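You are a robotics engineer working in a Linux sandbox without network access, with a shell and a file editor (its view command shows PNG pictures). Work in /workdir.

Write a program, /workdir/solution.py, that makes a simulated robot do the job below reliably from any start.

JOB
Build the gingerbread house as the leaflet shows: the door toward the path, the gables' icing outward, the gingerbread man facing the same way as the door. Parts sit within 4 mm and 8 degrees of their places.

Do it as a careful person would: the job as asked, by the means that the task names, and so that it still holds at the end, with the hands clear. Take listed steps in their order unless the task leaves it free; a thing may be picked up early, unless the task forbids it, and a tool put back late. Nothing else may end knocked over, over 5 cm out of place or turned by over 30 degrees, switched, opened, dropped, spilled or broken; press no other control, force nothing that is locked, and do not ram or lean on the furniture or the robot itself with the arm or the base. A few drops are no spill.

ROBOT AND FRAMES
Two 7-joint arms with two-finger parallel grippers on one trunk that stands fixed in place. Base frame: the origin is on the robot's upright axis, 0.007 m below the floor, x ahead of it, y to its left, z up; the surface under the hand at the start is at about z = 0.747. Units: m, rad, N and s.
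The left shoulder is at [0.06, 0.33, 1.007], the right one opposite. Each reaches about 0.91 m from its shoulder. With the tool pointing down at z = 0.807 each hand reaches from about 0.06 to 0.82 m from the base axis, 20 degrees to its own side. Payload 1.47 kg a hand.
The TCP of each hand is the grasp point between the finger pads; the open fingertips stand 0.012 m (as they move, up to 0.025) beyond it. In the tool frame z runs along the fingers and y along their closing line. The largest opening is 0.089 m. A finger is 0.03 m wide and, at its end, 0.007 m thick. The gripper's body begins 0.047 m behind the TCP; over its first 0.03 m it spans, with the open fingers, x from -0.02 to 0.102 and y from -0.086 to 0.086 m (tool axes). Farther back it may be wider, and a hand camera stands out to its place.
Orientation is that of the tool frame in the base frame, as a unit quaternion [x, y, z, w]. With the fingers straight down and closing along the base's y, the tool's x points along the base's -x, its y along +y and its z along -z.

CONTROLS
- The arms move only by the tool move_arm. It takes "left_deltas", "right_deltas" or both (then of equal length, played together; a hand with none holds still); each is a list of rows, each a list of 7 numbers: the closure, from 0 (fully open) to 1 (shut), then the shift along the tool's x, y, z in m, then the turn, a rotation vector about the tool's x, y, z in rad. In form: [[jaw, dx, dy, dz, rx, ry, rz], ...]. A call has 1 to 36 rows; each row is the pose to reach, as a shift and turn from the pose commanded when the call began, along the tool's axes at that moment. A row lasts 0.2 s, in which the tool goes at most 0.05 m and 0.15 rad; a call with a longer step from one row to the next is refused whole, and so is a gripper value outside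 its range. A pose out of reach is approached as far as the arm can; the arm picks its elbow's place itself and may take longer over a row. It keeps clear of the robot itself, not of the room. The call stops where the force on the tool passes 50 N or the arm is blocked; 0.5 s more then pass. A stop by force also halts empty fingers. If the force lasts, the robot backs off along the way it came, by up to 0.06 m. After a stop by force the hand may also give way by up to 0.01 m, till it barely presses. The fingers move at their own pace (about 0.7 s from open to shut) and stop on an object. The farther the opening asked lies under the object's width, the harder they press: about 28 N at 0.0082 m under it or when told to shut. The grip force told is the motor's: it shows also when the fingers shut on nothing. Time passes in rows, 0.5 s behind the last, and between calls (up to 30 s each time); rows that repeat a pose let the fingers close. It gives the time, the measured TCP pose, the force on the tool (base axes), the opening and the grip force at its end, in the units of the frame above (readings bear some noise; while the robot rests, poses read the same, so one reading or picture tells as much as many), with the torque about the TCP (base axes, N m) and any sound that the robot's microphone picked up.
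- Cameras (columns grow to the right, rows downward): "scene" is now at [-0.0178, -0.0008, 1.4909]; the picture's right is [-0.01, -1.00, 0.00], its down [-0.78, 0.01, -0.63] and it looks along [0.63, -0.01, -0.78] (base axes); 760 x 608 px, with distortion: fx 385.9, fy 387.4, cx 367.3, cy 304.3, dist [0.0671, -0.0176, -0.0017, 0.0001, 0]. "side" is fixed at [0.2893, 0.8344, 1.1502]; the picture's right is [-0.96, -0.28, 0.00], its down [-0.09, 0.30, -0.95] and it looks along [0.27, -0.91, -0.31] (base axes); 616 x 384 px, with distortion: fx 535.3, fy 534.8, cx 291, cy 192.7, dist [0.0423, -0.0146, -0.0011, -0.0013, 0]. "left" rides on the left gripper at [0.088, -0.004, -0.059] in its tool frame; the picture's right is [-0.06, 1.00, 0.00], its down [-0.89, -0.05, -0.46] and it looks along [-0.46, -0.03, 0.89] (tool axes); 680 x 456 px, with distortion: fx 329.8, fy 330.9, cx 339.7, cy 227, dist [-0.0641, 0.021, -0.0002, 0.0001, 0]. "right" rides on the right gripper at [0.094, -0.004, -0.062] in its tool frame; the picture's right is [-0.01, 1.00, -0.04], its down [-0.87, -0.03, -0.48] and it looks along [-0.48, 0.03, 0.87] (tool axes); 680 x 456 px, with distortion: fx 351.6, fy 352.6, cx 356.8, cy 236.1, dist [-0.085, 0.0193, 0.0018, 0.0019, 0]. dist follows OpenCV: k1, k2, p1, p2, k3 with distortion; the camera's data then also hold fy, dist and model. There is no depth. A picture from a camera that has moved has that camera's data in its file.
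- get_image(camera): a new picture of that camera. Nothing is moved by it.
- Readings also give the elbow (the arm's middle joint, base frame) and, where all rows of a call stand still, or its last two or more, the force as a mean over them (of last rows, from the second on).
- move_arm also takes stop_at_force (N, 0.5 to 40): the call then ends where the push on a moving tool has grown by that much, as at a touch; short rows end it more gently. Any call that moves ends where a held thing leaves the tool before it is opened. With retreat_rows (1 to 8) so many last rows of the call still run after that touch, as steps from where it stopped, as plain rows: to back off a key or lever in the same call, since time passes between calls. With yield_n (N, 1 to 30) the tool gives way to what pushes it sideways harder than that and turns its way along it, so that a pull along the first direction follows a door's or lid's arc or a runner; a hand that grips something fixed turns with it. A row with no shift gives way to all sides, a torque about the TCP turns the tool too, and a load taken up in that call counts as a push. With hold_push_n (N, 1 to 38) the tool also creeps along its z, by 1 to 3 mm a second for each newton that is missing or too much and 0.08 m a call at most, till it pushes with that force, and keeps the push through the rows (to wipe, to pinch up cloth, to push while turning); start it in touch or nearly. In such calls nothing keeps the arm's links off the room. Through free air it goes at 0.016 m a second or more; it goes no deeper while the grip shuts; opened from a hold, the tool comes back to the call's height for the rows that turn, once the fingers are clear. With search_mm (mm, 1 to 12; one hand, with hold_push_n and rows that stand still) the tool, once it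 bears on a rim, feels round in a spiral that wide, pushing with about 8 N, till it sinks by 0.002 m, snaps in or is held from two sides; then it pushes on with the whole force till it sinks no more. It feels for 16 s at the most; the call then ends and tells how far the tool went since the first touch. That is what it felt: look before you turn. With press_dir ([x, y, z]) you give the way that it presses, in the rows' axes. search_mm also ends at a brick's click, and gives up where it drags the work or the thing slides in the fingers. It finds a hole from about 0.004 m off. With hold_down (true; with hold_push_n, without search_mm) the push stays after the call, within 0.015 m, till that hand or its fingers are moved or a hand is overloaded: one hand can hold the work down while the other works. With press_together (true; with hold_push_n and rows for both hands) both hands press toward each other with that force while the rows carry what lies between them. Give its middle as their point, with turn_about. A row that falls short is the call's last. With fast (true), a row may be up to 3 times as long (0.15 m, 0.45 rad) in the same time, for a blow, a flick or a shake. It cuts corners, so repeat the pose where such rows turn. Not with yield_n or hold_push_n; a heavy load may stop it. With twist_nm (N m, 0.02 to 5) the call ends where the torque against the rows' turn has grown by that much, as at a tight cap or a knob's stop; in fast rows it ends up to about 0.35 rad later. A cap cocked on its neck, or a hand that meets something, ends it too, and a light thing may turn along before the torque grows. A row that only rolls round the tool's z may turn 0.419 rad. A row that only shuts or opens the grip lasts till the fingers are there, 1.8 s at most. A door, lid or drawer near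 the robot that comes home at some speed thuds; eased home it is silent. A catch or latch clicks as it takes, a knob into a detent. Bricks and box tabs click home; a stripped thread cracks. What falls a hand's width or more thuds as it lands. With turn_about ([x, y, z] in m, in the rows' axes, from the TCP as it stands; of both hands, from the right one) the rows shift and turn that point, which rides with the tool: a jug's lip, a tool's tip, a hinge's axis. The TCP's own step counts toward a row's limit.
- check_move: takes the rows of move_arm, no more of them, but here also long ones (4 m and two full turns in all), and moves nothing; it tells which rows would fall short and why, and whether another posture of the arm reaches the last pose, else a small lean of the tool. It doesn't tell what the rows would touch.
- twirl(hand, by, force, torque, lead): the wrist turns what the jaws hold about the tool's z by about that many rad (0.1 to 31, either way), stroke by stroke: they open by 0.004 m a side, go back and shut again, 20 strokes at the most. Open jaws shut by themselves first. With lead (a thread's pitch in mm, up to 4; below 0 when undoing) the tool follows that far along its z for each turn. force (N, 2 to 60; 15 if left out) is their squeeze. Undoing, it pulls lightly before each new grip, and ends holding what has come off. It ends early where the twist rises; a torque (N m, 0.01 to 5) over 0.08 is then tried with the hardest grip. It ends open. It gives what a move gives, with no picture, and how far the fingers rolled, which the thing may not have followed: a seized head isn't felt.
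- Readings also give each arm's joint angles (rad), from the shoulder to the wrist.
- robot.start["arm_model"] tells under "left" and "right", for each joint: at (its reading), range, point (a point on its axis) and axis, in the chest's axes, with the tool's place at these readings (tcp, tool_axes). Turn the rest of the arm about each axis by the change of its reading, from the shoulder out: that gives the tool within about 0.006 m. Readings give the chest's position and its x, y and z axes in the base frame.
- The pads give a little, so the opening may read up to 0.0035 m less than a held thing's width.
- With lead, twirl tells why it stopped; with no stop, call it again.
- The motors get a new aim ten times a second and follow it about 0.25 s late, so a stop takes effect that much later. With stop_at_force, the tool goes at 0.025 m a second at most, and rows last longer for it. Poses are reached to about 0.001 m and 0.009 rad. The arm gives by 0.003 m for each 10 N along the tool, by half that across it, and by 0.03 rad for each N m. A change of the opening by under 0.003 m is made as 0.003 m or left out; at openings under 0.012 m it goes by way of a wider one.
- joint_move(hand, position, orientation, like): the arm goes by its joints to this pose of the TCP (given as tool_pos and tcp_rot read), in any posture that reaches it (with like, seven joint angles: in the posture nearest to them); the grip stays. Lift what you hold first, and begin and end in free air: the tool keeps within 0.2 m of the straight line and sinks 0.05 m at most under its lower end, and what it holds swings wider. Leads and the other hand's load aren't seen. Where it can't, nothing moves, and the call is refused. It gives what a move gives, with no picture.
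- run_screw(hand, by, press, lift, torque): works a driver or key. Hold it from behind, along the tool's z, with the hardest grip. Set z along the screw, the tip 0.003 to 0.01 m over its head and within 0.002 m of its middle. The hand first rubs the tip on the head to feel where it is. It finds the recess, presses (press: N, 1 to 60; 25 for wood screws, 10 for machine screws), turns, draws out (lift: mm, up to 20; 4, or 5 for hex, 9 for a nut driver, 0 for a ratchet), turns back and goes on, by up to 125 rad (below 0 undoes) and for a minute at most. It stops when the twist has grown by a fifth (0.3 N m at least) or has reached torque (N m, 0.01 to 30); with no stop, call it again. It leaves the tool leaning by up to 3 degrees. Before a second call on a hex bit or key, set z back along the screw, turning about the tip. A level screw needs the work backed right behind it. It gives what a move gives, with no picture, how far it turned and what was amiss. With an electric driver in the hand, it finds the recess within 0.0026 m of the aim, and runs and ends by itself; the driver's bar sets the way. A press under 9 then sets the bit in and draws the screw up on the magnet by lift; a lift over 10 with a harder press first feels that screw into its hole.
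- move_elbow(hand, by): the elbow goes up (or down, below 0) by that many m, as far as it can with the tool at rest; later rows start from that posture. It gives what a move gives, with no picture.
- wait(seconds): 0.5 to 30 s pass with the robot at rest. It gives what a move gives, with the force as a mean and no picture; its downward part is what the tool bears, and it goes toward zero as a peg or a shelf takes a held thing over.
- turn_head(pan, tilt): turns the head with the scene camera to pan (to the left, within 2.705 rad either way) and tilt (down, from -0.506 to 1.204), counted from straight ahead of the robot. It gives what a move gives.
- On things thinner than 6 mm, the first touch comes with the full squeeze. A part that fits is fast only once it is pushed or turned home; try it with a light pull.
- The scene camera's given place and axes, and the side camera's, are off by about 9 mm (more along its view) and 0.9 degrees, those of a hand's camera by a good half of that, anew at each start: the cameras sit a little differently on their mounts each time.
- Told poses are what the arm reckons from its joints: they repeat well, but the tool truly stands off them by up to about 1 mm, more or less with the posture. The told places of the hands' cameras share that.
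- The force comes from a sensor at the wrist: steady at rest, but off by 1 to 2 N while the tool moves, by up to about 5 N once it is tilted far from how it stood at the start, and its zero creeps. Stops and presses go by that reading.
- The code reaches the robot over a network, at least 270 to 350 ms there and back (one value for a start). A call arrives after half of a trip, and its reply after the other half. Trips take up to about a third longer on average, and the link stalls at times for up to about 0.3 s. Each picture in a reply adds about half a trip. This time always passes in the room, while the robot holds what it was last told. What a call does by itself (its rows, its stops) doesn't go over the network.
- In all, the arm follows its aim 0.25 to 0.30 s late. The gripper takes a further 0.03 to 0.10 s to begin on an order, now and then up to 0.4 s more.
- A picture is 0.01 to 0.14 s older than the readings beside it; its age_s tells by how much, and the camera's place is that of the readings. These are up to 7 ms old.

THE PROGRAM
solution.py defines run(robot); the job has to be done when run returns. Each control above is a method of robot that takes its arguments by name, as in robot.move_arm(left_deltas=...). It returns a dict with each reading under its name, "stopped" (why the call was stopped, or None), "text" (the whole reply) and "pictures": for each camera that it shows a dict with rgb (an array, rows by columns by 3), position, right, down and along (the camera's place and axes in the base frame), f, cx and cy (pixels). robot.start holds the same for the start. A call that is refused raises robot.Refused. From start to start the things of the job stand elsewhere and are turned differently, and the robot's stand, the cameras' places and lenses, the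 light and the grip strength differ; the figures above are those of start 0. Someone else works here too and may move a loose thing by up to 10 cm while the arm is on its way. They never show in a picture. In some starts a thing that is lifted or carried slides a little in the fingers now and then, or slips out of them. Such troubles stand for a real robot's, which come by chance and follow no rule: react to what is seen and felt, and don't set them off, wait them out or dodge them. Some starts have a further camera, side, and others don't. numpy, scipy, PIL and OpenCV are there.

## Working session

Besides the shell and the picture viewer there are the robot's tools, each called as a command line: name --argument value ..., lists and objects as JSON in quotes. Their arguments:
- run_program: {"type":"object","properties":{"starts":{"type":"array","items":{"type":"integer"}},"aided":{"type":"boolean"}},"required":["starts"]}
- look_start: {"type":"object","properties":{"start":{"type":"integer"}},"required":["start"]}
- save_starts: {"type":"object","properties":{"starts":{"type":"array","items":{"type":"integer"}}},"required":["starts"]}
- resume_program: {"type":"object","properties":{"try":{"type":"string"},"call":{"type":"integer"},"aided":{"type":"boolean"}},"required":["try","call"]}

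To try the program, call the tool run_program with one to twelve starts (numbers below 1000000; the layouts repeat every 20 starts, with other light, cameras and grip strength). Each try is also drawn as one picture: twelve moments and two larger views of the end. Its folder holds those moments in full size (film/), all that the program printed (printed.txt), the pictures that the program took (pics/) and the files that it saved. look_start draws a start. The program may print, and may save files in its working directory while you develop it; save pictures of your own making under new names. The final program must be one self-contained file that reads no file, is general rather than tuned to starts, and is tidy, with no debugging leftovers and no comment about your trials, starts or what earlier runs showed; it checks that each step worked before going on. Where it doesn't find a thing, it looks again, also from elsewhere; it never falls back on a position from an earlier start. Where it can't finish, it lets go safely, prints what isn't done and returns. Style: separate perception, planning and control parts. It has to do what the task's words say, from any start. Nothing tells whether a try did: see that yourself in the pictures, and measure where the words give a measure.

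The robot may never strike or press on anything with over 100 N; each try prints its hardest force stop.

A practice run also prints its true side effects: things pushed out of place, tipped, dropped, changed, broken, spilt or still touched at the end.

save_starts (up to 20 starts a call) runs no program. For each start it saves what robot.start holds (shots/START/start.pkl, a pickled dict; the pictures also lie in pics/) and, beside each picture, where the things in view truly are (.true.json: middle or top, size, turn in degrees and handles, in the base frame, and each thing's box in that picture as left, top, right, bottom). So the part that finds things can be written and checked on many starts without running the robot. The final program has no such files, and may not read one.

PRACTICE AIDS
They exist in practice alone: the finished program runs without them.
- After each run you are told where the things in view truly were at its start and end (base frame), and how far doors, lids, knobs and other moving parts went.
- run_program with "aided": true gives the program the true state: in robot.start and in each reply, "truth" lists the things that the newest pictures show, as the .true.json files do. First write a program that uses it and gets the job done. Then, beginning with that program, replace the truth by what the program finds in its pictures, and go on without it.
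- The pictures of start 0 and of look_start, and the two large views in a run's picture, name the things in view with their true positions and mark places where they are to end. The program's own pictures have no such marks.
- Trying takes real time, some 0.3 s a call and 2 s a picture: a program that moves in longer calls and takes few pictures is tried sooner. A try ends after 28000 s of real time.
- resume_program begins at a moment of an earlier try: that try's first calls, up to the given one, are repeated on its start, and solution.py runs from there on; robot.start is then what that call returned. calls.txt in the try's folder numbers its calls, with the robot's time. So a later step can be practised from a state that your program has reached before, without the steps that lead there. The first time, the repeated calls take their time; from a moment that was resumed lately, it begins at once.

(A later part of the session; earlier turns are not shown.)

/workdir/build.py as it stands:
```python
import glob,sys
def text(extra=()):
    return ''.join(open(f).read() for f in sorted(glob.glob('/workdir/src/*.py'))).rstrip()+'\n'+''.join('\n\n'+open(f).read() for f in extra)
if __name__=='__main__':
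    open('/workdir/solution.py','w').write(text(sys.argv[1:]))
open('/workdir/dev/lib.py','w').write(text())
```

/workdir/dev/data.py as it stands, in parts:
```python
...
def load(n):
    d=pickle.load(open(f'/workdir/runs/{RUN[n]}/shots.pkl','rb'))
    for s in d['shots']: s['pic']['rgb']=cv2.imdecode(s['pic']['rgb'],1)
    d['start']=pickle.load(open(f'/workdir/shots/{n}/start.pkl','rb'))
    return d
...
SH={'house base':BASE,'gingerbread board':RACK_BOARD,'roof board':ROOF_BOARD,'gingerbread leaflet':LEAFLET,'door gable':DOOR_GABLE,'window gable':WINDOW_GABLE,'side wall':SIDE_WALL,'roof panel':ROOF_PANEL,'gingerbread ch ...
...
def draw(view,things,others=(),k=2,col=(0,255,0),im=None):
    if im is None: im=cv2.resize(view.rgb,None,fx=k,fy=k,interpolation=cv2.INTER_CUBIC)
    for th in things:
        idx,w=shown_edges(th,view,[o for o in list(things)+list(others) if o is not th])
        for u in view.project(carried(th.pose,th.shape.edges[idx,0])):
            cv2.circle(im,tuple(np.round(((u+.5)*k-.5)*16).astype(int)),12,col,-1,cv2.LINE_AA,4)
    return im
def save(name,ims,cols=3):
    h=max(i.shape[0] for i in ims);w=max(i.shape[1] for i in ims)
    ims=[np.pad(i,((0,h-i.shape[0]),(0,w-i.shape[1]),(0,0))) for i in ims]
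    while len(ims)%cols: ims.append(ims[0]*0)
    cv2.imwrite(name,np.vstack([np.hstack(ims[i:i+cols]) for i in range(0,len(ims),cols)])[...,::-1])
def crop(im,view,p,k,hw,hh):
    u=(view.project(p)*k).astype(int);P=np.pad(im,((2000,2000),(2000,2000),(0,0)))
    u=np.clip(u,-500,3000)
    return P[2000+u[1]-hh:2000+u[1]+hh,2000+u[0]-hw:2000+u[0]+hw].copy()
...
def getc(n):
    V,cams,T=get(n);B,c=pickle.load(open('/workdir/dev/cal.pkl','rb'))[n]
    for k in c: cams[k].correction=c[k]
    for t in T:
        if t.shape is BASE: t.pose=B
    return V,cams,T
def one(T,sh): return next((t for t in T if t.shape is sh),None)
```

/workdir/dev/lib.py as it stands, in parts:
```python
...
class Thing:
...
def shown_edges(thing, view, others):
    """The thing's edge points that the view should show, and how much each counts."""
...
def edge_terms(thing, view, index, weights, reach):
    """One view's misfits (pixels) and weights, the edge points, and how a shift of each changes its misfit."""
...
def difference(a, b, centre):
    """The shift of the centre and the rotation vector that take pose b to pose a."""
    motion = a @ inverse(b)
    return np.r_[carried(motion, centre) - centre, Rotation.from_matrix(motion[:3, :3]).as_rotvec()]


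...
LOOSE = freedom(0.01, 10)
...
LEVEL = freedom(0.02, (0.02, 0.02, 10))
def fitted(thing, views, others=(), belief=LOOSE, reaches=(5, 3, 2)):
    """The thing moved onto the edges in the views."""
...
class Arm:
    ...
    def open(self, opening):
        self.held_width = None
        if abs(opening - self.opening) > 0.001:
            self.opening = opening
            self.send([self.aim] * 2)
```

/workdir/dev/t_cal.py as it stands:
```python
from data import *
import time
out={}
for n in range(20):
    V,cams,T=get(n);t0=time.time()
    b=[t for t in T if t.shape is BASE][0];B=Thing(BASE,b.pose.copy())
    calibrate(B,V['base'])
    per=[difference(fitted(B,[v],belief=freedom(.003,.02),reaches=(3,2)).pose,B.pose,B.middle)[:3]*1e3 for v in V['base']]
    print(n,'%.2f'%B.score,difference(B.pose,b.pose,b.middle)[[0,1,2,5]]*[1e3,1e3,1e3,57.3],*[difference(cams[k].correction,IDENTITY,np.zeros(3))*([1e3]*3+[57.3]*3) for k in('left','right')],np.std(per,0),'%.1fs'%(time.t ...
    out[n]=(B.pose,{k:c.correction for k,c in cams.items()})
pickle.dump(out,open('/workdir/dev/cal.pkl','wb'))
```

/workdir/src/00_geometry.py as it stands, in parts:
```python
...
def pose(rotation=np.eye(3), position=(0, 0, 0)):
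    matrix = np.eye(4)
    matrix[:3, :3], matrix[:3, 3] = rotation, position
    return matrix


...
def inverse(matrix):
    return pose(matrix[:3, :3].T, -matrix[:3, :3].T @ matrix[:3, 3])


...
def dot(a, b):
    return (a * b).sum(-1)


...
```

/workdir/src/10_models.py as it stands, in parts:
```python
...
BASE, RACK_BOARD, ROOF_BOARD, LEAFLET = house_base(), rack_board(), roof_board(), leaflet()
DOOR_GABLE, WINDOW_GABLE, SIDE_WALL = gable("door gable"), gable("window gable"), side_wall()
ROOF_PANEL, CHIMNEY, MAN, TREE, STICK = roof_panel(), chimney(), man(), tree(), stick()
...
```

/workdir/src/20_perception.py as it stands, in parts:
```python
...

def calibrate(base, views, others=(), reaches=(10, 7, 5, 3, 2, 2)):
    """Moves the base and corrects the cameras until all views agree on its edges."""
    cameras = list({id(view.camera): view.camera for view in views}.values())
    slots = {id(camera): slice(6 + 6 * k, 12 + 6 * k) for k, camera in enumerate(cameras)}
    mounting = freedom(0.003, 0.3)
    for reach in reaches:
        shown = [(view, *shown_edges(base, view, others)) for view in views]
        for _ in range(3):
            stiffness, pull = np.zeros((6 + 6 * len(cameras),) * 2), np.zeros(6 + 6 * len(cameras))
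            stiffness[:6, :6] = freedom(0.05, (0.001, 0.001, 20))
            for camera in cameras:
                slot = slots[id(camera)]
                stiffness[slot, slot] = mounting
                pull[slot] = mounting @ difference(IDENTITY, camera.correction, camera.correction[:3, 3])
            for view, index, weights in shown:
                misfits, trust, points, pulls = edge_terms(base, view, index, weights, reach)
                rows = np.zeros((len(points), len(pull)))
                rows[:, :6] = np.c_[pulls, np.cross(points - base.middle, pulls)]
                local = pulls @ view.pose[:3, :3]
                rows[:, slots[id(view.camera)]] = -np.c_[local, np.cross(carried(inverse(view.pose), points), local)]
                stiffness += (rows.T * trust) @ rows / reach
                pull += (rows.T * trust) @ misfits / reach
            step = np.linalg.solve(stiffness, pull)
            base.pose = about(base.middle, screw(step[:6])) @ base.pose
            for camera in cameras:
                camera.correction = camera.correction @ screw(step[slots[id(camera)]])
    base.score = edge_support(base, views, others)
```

```bash
cd /workdir && sed -i 's/reaches=(10, 7, 5, 3, 2, 2)/reaches=(40, 30, 22, 16, 11, 7, 5, 3, 2)/' src/20_perception.py && python3 build.py dev/collect.py && cd dev && python3 t_cal.py
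```

```text
0 0.66 [ 0.33 -0.51  0.17 -0.21] [  5.37   1.8  -12.16   0.06   0.12   0.03] [ 1.74 -6.85  2.39 -0.23 -0.15 -0.21] [0.14 0.21 0.18] 0.7s
1 0.60 [-0.2  -0.57 -0.41  0.43] [-2.37 -4.32 -0.36  0.03  0.02 -0.08] [ -2.83  -1.04 -13.75  -0.07  -0.56  -0.3 ] [0.23 0.25 0.36] 0.7s
2 0.64 [ 0.45 -0.2  -0.8   0.31] [-7.25 -3.29  3.95 -0.13 -0.96  0.2 ] [-6.31 -0.28 -1.27 -0.29  0.24 -0.11] [0.23 0.19 0.24] 0.7s
3 0.64 [-0.23  0.65 -0.34  0.42] [-2.87  0.31  7.1  -0.16 -0.04 -0.43] [-3.26  1.45 -1.54  0.12 -0.09  0.35] [0.16 0.14 0.16] 0.6s
4 0.63 [-1.6  -0.2  -0.41  0.43] [-3.34 -2.02 -7.71 -0.72 -0.03 -0.09] [-2.63  5.46  6.44 -0.05  0.13 -0.04] [0.21 0.21 0.38] 0.7s
5 0.63 [-0.    0.13 -0.46 -0.14] [ 0.17  4.26  0.09 -0.27  0.04  0.27] [-2.27 -1.48 -2.11 -0.11  0.14 -0.32] [0.31 0.19 0.31] 0.7s
6 0.57 [-0.87 -0.91  1.33 -0.11] [ 1.01 -3.44  1.12 -0.3   0.23 -0.63] [-1.15  1.38  6.31  0.31  0.16  0.37] [0.53 0.41 0.45] 0.6s
7 0.56 [-1.   -0.18 -0.    0.38] [ 0.57 -4.99  5.64  0.01  0.3   0.23] [-2.17  2.22 -5.16 -0.45  0.16 -0.42] [0.36 0.28 0.61] 0.6s
8 0.62 [-0.28  0.37 -0.43  0.34] [-2.64 -3.88 12.7  -0.41 -0.89  0.26] [ 4.8   3.07  3.77 -0.37 -0.28 -0.31] [0.17 0.22 0.1 ] 0.7s
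9 0.60 [ 0.48 -0.9  -0.71  0.23] [-3.4  -0.65 -1.64 -0.11 -0.01  0.4 ] [-5.66  0.79 -1.61 -0.27 -0.22 -0.13] [0.15 0.26 0.15] 0.7s
10 0.60 [-0.73 -0.16 -0.5  -0.45] [-4.79 -2.35  4.18 -0.01 -0.11  0.18] [ 3.36 -6.78  4.7  -0.03 -0.11 -0.68] [0.26 0.26 0.31] 0.7s
11 0.53 [-0.99  0.86  1.16 -0.44] [-2.03  2.21 -7.76 -0.57 -0.1  -0.05] [ 5.67  1.85  3.2  -0.18  0.08  0.02] [0.58 0.52 0.64] 0.7s
12 0.68 [-0.36  0.02  0.13  0.6 ] [ 0.89  3.77  5.53 -0.21  0.09  0.19] [-2.67  0.68 -7.32  0.23 -0.52 -0.02] [0.15 0.13 0.13] 0.7s
13 0.61 [-0.21 -0.21 -0.09 -0.04] [-3.73 -6.5  -5.27  0.19  0.24 -0.34] [-5.3   5.61  7.7  -0.01 -0.05 -0.03] [0.22 0.27 0.19] 0.7s
14 0.53 [ 0.06 -0.59  0.62  0.4 ] [ 2.3  -0.91  4.28  0.2   0.66 -0.37] [ 0.12  2.3   0.43 -0.38 -0.34  0.38] [0.52 0.39 0.95] 0.8s
15 0.52 [-0.53 -0.68  1.25  0.35] [ 4.   -4.79  0.51 -0.54 -0.02 -0.25] [-5.12  1.5  -4.84  0.25 -0.09  0.01] [0.55 0.71 0.43] 0.8s
16 0.62 [-0.09 -0.2  -0.1   0.55] [ 7.43 -0.69  4.28 -0.82  0.18  0.02] [ 0.99 -4.15 -1.69 -0.26  0.31  0.57] [0.28 0.35 0.18] 0.7s
17 0.53 [ 0.69 -1.07 -1.41  0.13] [-0.8  -0.71 10.8  -0.19 -0.34 -0.4 ] [-2.07 -5.36  3.53 -0.17  0.22 -0.09] [0.22 0.41 0.65] 0.7s
18 0.57 [-0.37  0.66 -0.45  0.11] [ 4.8  -4.31  3.65  0.    0.26 -0.04] [ 1.4  -2.04  9.21 -0.75  0.2  -0.22] [0.29 0.11 0.31] 0.7s
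19 0.55 [-0.16  1.11 -1.04  0.09] [ 2.05 -2.9   6.78 -0.08  0.46 -0.38] [-3.05  0.83 -2.37  0.19  0.62 -0.02] [0.69 0.31 0.77] 0.7s
```

```bash
cd /workdir/dev && cat > t_fit.py <<'E'
from data import *
import time,collections
R=collections.defaultdict(list);out={}
for n in range(20):
    V,cams,T=getc(n);t0=time.time()
    new=[]
    for t in T:
        if t.shape in(BASE,LEAFLET): new.append(t);continue
        vs=V['right'] if t.pose[1,3]<one(T,BASE).pose[1,3] else V['left']
        f=fitted(t,vs,[o for o in T if o is not t and o.shape is not LEAFLET],belief=LEVEL if t.shape in(RACK_BOARD,ROOF_BOARD) else LOOSE);f.t=t.t;new.append(f)
        d=difference(f.pose,t.pose,t.middle)*([1e3]*3+[57.3]*3)
        R[t.shape.name].append([f.score,*d])
        if f.score<.45 or np.abs(d[:3]).max()>2.5 or np.abs(d[3:5]).max()>2.5: print(n,t.shape.name,'%.2f'%f.score,d,t.t['tilt'])
    out[n]=[(t.t,t.pose) for t in new]
    if len(T)<14: print(n,len(T))
for k,v in R.items(): print(k,len(v),np.median(v,0),np.median(np.abs(v),0)[1:],np.min(v,0)[0].round(2))
pickle.dump(out,open('fit.pkl','wb'))
E
time python3 t_fit.py
```

```text
0 chimney 0.28 [-0.46  0.85  4.42  8.1  -0.45 -0.49] 18
0 tree 0.45 [ 0.39 -0.1  -0.47 -0.18 -0.47  0.59] 0
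0 peppermint stick 0.44 [-0.3  -0.7   0.39 -0.9   0.23 -0.42] 0
0 rack board 0.44 [ 1.18 -0.71 -0.54  0.    0.    0.23] 0
1 tree 0.37 [ 0.23 -0.14 -1.31 -0.33 -0.49 -0.03] 0
1 gingerbread man 0.42 [ 0.81 -0.49 -1.08 -0.66 -0.33  0.78] 0
1 rack board 0.37 [ 0.02 -1.05 -1.34  0.   -0.   -0.16] 0
2 tree 0.45 [ 0.31  0.   -1.88  0.16 -0.45 -0.05] 0
2 rack board 0.36 [-0.3  -0.16 -1.79 -0.    0.   -0.09] 0
3 tree 0.44 [ 0.29  0.03 -0.13 -0.09 -0.38  0.43] 0
3 rack board 0.42 [ 0.23 -0.18 -0.7  -0.    0.01  0.44] 0
4 chimney 0.20 [ 0.31 -0.49  1.76 -1.61  0.86  0.28] 89
4 tree 0.41 [-0.87 -0.48 -0.79 -0.17  0.02  0.51] 0
4 rack board 0.44 [ 0.45 -0.04 -0.73 -0.   -0.    0.33] 0
5 chimney 0.30 [-0.92 -0.24 -4.45  0.11 -5.87  0.92] 89
5 tree 0.39 [ 0.43 -0.29 -0.91 -0.45 -0.47  0.79] 0
5 peppermint stick 0.44 [-0.48  0.31 -0.98 -0.37 -0.07  0.13] 0
5 rack board 0.43 [ 1.06  0.53 -0.83 -0.    0.    0.41] 0
6 chimney 0.44 [ 0.53 -1.12  0.92 -0.07 -0.41 -0.02] 0
6 tree 0.40 [-0.44 -0.6   0.62 -0.06 -0.15  0.27] 0
6 peppermint stick 0.39 [ 0.66 -0.57  1.04 -0.29 -0.23  0.45] 0
6 peppermint stick 0.36 [ 0.65  0.09  0.94 -0.69 -0.68 -0.21] 0
7 tree 0.40 [ 0.51 -0.01  0.26 -0.2  -0.15  0.7 ] 0
7 rack board 0.41 [ 1.1  -0.05  0.24 -0.   -0.    0.18] 0
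8 tree 0.42 [ 0.02  1.05 -1.05  0.4   0.02 -0.44] 0
8 rack board 0.45 [ 0.69  1.02 -1.15 -0.    0.    0.23] 0
9 tree 0.36 [ 0.42 -0.24 -1.6  -0.42 -0.42  0.26] 0
9 rack board 0.38 [-0.4  -0.05 -1.7   0.   -0.01 -0.09] 0
10 tree 0.40 [-0.51  0.35 -0.88  0.37 -0.54 -0.71] 0
10 rack board 0.42 [ 1.13  0.83 -1.07 -0.    0.   -0.15] 0
11 tree 0.31 [-0.43  1.01 -0.17 -0.51  0.01  0.09] 0
11 gingerbread man 0.40 [-0.76  1.2   0.17 -0.65  1.14  0.75] 0
11 peppermint stick 0.44 [ 0.09  1.23  0.29 -1.12 -0.62 -0.22] 0
11 rack board 0.37 [ 0.1   0.35  0.42 -0.    0.   -0.36] 0
12 roof panel 0.26 [ 0.47  0.65  0.08 -0.34 -0.45 -0.5 ] 7
12 tree 0.43 [ 0.23 -0.82 -0.42  0.17 -0.42  0.1 ] 0
12 rack board 0.44 [ 1.2  -0.28 -0.61  0.   -0.   -0.11] 0
13 tree 0.40 [ 0.88 -0.52 -0.41  0.08 -0.29  0.38] 0
13 peppermint stick 0.43 [-0.13  0.33 -0.63 -0.45 -0.07 -0.13] 0
13 peppermint stick 0.45 [-0.31  0.66 -0.44 -0.2  -0.29 -0.2 ] 0
13 rack board 0.37 [-0.13  0.16 -0.9   0.   -0.   -0.26] 0
14 tree 0.32 [ 0.45 -0.78 -0.13 -0.64  0.9   0.77] 0
14 gingerbread man 0.40 [ 0.79 -0.66 -0.18  0.05  0.44  0.7 ] 0
14 peppermint stick 0.43 [ 1.06  0.77  0.14 -0.27 -0.28 -0.69] 0
14 rack board 0.35 [1.03 0.16 0.68 0.   0.   0.1 ] 0
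15 window gable 0.43 [ 0.25 -0.72  0.76 -0.12 -0.2  -0.39] 0
15 tree 0.38 [ 0.85 -0.43  0.62 -0.43 -0.04  0.17] 0
15 gingerbread man 0.42 [ 0.33 -0.54  0.95  0.79  1.39  0.8 ] 0
15 rack board 0.36 [ 0.09 -0.57  2.61 -0.   -0.   -0.48] 0
16 roof panel 0.31 [-1.46  0.54  3.34  0.03  1.42  0.56] 5
16 tree 0.41 [-0.37 -1.38 -1.06 -0.53 -0.12  0.21] 0
16 rack board 0.43 [ 1.36 -0.42 -0.51  0.    0.   -0.25] 0
17 door gable 0.44 [ 0.28  0.26 -0.47  0.13 -0.85 -0.49] 0
17 tree 0.40 [ 1.41 -0.08 -1.45  0.37 -0.16 -0.53] 0
17 peppermint stick 0.45 [-0.74 -0.4  -0.85  0.15 -0.18 -0.15] 0
17 rack board 0.38 [ 0.85 -0.43 -0.76 -0.   -0.   -0.24] 0
18 tree 0.38 [ 0.26  1.06 -1.39  0.28 -0.13  0.62] 0
18 rack board 0.37 [-0.27  0.71 -1.59  0.   -0.    0.16] 0
19 tree 0.41 [ 1.52  0.74 -0.62 -0.12 -0.3  -0.15] 0
19 gingerbread man 0.45 [ 0.72  0.38 -0.3  -0.04  0.18  0.95] 0
19 rack board 0.32 [-0.    1.09 -1.34 -0.   -0.    0.17] 0
door gable 20 [ 0.57  0.14  0.15 -0.43  0.01 -0.26 -0.11] [0.29 0.43 0.52 0.1  0.26 0.25] 0.44
window gable 20 [ 0.58  0.23  0.05 -0.43 -0.07 -0.32  0.16] [0.28 0.27 0.59 0.11 0.32 0.34] 0.43
side wall 40 [ 0.66 -0.08 -0.26 -0.33  0.01  0.22  0.01] [0.37 0.54 0.6  0.08 0.33 0.23] 0.47
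roof panel 40 [ 0.56 -0.08  0.39 -0.26 -0.36 -0.04  0.17] [0.3  0.57 0.53 0.39 0.29 0.31] 0.26
chimney 20 [ 0.52 -0.22 -0.23 -0.92  0.09 -0.02  0.18] [0.41 0.57 1.11 0.24 0.22 0.3 ] 0.2
tree 20 [ 0.4   0.3  -0.12 -0.7  -0.15 -0.22  0.24] [0.43 0.45 0.71 0.31 0.3  0.41] 0.31
gingerbread man 20 [ 0.48  0.22 -0.46 -0.47  0.07 -0.2   0.25] [0.4  0.56 0.6  0.15 0.32 0.54] 0.4
peppermint stick 40 [ 0.49 -0.21  0.19 -0.57 -0.26 -0.09 -0.12] [0.33 0.42 0.68 0.26 0.18 0.21] 0.36
roof board 20 [ 0.54 -0.08 -0.15 -1.3   0.    0.    0.19] [0.35 0.56 1.3  0.   0.   0.28] 0.47
rack board 20 [ 0.4   0.57 -0.05 -0.75 -0.   -0.    0.01] [0.57 0.42 0.8  0.   0.   0.22] 0.32
real	0m31.775s
user	0m32.909s
sys	0m0.587s
```

```bash
cd /workdir/dev && cat > t_model.py <<'E'
from data import *
import collections
F=pickle.load(open('fit.pkl','rb'))
A=collections.defaultdict(lambda:[np.zeros((3,3)),np.zeros(3),0,0,0])
names=sys.argv[1:]
for n in range(20):
    V,cams,T=getc(n)
    T=[Thing(SH[t['name']],P) for t,P in F[n]];tl=[t['tilt'] for t,P in F[n]]
    for t,tilt in zip(T,tl):
        if tilt or t.shape is LEAFLET or t.shape.name not in names: continue
        vs=V['base'] if t.shape is BASE else V['right'] if t.pose[1,3]<one(T,BASE).pose[1,3] else V['left']
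        others=[o for o in T if o is not t and o.shape is not LEAFLET]
        t=fitted(t,vs,others,belief=LEVEL,reaches=(3,2))
        E=t.shape.edges
        foot=E[:,0]-E[:,1]*dot(E[:,0],E[:,1])[:,None]
        for v in vs:
            idx,w=shown_edges(t,v,others)
            m,tr,p,pl=edge_terms(t,v,idx,w,4)
            pl=pl@t.pose[:3,:3]
            for i,mi,ti,wi,g in zip(idx,m,tr,w,pl):
                a=A[(t.shape.name,*(foot[i]*1e3).round(1),*E[i,1].round(2))]
                a[0]+=ti*np.outer(g,g);a[1]+=ti*g*mi;a[2]+=ti;a[3]+=wi;a[4]=a[4]+wi*E[i,0]
for k,a in A.items():
    if a[3]<60: continue
    d=np.linalg.solve(a[0]+np.eye(3)*a[0].trace()*.01,a[1])
    print(k[0][:6],(a[4]/a[3]*1e3).round(1),np.array(k[4:]).round(1),'d',(d*1e3).round(1),'q %.2f n %d'%(a[2]/a[3],a[3]))
E
python3 t_model.py "rack board" "roof board" "door gable" "side wall" chimney | tr -s ' ' | awk '$NF>250' | cut -c1-90
```

```text
door g [50.5 4. 33.4] [0. 0. 1.] d [-0.6 0. -0. ] q 0.42 n 266
door g [64.7 4. 57.3] [0.6 0. 0.8] d [-0.5 0.1 0.4] q 0.62 n 287
door g [28.5 4. 85. ] [-0.8 0. 0.6] d [-0. -0. -0.] q 0.63 n 1234
door g [-28.4 4. 85.1] [-0.8 -0. -0.6] d [ 0. -0. -0.] q 0.67 n 1364
door g [-64.7 4. 57.3] [ 0.6 -0. -0.8] d [ 0.4 -0.1 0.3] q 0.47 n 254
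door g [28.5 -4. 85. ] [-0.8 0. 0.6] d [0. 0. 0.] q 0.66 n 1305
door g [-28.3 -4. 85.2] [-0.8 -0. -0.6] d [ 0. 0. -0.] q 0.63 n 1426
door g [-0.4 4. -0. ] [1. 0. 0.] d [-0. 0.1 0.8] q 0.72 n 270
side w [-0.4 4. 68. ] [-1. 0. 0.] d [-0. -0.1 0. ] q 0.66 n 5373
side w [44. -4. 42.2] [0. 0. 1.] d [-0.2 0.1 -0. ] q 0.54 n 718
side w [-0.3 -4. 68. ] [-1. 0. 0.] d [0. 0.1 0. ] q 0.71 n 4812
side w [-44. -4. 42.9] [ 0. -0. -1.] d [ 0.2 0.1 -0. ] q 0.51 n 567
side w [44. -0. 68.] [ 0. -1. 0.] d [-0.1 0. 0. ] q 0.54 n 477
side w [-44. -0. 68.] [ 0. -1. 0.] d [ 0.1 0. -0.1] q 0.51 n 426
side w [44. 4. 41.5] [0. 0. 1.] d [-0.1 -0.2 0. ] q 0.44 n 382
side w [-44. 4. 41.2] [ 0. -0. -1.] d [ 0.4 -0.1 0. ] q 0.38 n 460
roof b [ 2.9 -145. -9. ] [1. 0. 0.] d [-0. 0.2 0.9] q 0.56 n 864
roof b [ 2.9 -145. 0. ] [1. 0. 0.] d [0. 0. 0.1] q 0.68 n 4042
roof b [95. 1.8 0. ] [0. 1. 0.] d [ 0.1 -0. -0.1] q 0.65 n 5538
roof b [ 3.3 145. 0. ] [-1. 0. 0.] d [-0. 0.1 -0.3] q 0.64 n 3815
roof b [-95. 6.1 0. ] [ 0. -1. 0.] d [0. 0. 0.1] q 0.69 n 5800
roof b [-95. 11.4 -9. ] [ 0. -1. 0.] d [ 0.2 -0. -0. ] q 0.48 n 1082
roof b [ 2.9 145. -9. ] [-1. 0. 0.] d [-0. 0.1 -0. ] q 0.53 n 593
roof b [95. -1.3 -9. ] [0. 1. 0.] d [-0.1 -0. 0.5] q 0.57 n 2131
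rack b [ 0.3 -135. -9. ] [1. 0. 0.] d [ 0. 0.1 -0.2] q 0.47 n 742
rack b [ 0. -135. 0.] [1. 0. 0.] d [-0. -0.2 -0.4] q 0.35 n 2237
rack b [75. -8.9 0. ] [0. 1. 0.] d [-0.1 0. -0.1] q 0.61 n 6750
rack b [-75. -3.3 0. ] [ 0. -1. 0.] d [ 0.1 -0. -0.1] q 0.60 n 6981
rack b [ 0.3 -128.6 0. ] [1. 0. 0.] d [0. 0.8 0.4] q 0.09 n 407
rack b [ -21.5 -118.1 0. ] [0. 1. 0.] d [ 0. -0. -0.] q 0.32 n 375
rack b [ -6.5 -128.6 11. ] [1. 0. 0.] d [-0. 0.2 0.1] q 0.29 n 961
rack b [ -21.5 -117.6 11. ] [0. 1. 0.] d [ 0.6 -0. -0.2] q 0.14 n 267
rack b [ -64.5 -116.9 11. ] [ 0. -1. 0.] d [ 0.5 0. -0.1] q 0.23 n 356
rack b [ 64.5 -116.4 11. ] [0. 1. 0.] d [-0.4 -0. 0.1] q 0.19 n 299
rack b [ 1.9 -73.6 0. ] [1. 0. 0.] d [ 0. -0. 0.1] q 0.40 n 612
rack b [ 2. -73.6 11. ] [1. 0. 0.] d [ 0. 0. -0.1] q 0.34 n 1529
rack b [ 51.5 -36.2 11. ] [0. 1. 0.] d [ 0.1 0. -0.4] q 0.57 n 952
rack b [ 1.1 -52.4 11. ] [-1. 0. 0.] d [ 0. -0. -0.6] q 0.39 n 1899
rack b [-51.5 -36.6 11. ] [ 0. -1. 0.] d [-0. -0. -0.7] q 0.41 n 838
rack b [ 1.7 -0.4 11. ] [-1. 0. 0.] d [ 0. -0.1 0.4] q 0.38 n 1511
rack b [ 0.7 36.4 0. ] [1. 0. 0.] d [-0. 0.8 0.3] q 0.14 n 1830
rack b [ 0.9 36.4 11. ] [1. 0. 0.] d [-0. 0.4 -0.7] q 0.28 n 2131
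rack b [58. 74.7 11. ] [0. 1. 0.] d [-0.3 -0. -0.4] q 0.43 n 783
rack b [ 0.6 57.6 11. ] [-1. 0. 0.] d [ 0. -0. 0.6] q 0.42 n 1279
rack b [-58. 75.2 11. ] [ 0. -1. 0.] d [ 0.3 -0. -0.8] q 0.34 n 826
rack b [ 8.4 -107.4 0. ] [-1. 0. 0.] d [ 0. 0. -0.2] q 0.36 n 1815
rack b [ 3.8 -107.4 11. ] [-1. 0. 0.] d [0. 0.1 0.5] q 0.28 n 1305
rack b [ 1.3 -21.6 0. ] [1. 0. 0.] d [-0. 0.9 -0.8] q 0.12 n 909
rack b [ 0.6 -21.6 11. ] [1. 0. 0.] d [ 0. 0.4 -0.7] q 0.22 n 1596
rack b [ 0.3 101.4 0. ] [1. 0. 0.] d [-0. 0.7 0.4] q 0.13 n 1623
rack b [ -0.7 101.4 11. ] [1. 0. 0.] d [-0. 0.2 -0.3] q 0.45 n 1182
rack b [ 51.5 -36. 0. ] [0. 1. 0.] d [-0.1 -0. 0.6] q 0.48 n 354
rack b [ 1.3 -52.4 0. ] [-1. 0. 0.] d [0. 0.1 0.8] q 0.53 n 1676
rack b [ 0.6 -0.4 0. ] [-1. 0. 0.] d [-0. -0.1 -0.1] q 0.46 n 1504
rack b [ 2.5 122.6 11. ] [-1. 0. 0.] d [-0. -0. 0.2] q 0.30 n 637
rack b [-75. -6.8 -9. ] [ 0. -1. 0.] d [ 0.3 -0. 0.2] q 0.47 n 1197
rack b [ 3.8 135. 0. ] [-1. 0. 0.] d [ 0. -0.1 -0.1] q 0.36 n 1216
rack b [-2.7 57.6 0. ] [-1. 0. 0.] d [-0. -0.1 -1. ] q 0.41 n 538
rack b [ -0.1 135. -9. ] [-1. 0. 0.] d [0. 0.2 0.6] q 0.40 n 742
rack b [ -0.1 122.6 0. ] [-1. 0. 0.] d [-0. 0.1 0. ] q 0.47 n 571
rack b [75. -9. -9.] [0. 1. 0.] d [-0.6 0. -0. ] q 0.35 n 1172
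chimne [16. -0. 0.] [ 0. -1. 0.] d [-0.1 -0. 1. ] q 0.49 n 252
chimne [ 0.1 -13.5 37. ] [1. 0. 0.] d [-0. 0.2 2.2] q 0.24 n 414
chimne [16.5 -0. 37. ] [0. 1. 0.] d [-0.2 0. 2.1] q 0.26 n 292
chimne [ 0.1 -13.5 41. ] [1. 0. 0.] d [-0. 0.1 -0.2] q 0.78 n 514
chimne [16.5 -0. 41. ] [0. 1. 0.] d [-0.1 0. -0.2] q 0.73 n 477
chimne [ 0.1 13.5 41. ] [-1. 0. 0.] d [ 0. -0.1 -0.1] q 0.77 n 586
chimne [-16.5 -0. 41. ] [ 0. -1. 0.] d [ 0.1 0. -0.1] q 0.73 n 484
chimne [-16.5 -0. 37. ] [ 0. -1. 0.] d [ 0.2 -0. 1.8] q 0.28 n 256
side w [ 3.2 -4. 0. ] [1. 0. 0.] d [ 0. 0.1 -0.2] q 0.58 n 367
```

```bash
cd /workdir/dev && python3 - <<'E'
from data import *
F=pickle.load(open('fit.pkl','rb'))
import collections
L=collections.defaultdict(list)
for n in range(20):
    T=[Thing(SH[t['name']],P) for t,P in F[n]]
    for t in T:
        if t.shape in(DOOR_GABLE,WINDOW_GABLE,SIDE_WALL,MAN,TREE):
            L['gable' if 'gable' in t.shape.name else 'wall' if t.shape is SIDE_WALL else 'mt'].append((inverse(one(T,RACK_BOARD).pose)@t.pose)[:2,3]*1e3)
for k,v in L.items(): print(k,np.array(sorted(v,key=lambda p:p[1])).round(0).astype(int).tolist())
ims=[]
for n,ks in((3,(0,1,5)),(12,(3,4,5))):
    V,c,T=getc(n);T=[Thing(SH[t['name']],P) for t,P in F[n]];B=one(T,RACK_BOARD)
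    for k in ks:
        v=V['left'][k];ims.append(crop(draw(v,[t for t in T if t.shape is not LEAFLET],k=3),v,B.middle,3,330,450))
save('/tmp/a.png',ims)
E
```

```text
gable [[3, 30], [-1, 30], [-2, 34], [0, 48], [0, 48], [0, 49], [0, 49], [0, 49], [0, 49], [-1, 49], [0, 50], [0, 50], [0, 50], [0, 50], [0, 50], [0, 51], [0, 51], [0, 51], [0, 51], [3, 66], [7, 91], [16, 92], [9, 97], [-4, 98], [-10, 98], [0, 114], [0, 114], [0, 114], [0, 114], [0, 114], [0, 114], [0, 115], [1, 115], [0, 115], [0, 116], [0, 116], [0, 116], [0, 117], [0, 117], [1, 117]]
wall [[-3, -85], [-5, -84], [0, -64], [0, -64], [0, -64], [0, -64], [-1, -64], [0, -64], [0, -64], [0, -63], [0, -63], [0, -63], [0, -63], [0, -63], [0, -62], [0, -62], [0, -62], [0, -62], [0, -61], [0, -61], [-13, -33], [-7, -31], [-7, -26], [9, -25], [0, -10], [0, -10], [0, -10], [0, -10], [0, -10], [0, -10], [0, -9], [0, -9], [0, -9], [0, -9], [0, -9], [0, -8], [0, -8], [0, -8], [0, -8], [0, -7]]
mt [[-33, -132], [43, -132], [42, -117], [-42, -117], [41, -117], [42, -116], [-42, -116], [-42, -116], [-42, -116], [-42, -116], [42, -116], [-41, -116], [42, -116], [-42, -116], [42, -116], [42, -116], [42, -116], [-42, -116], [42, -116], [42, -115], [-42, -115], [42, -115], [-42, -115], [42, -115], [41, -115], [-42, -115], [-42, -115], [42, -114], [42, -114], [42, -114], [-42, -114], [-42, -114], [42, -114], [42, -113], [42, -113], [-40, -100], [-27, -99], [-41, -99], [-22, -97], [-24, -96]]
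```

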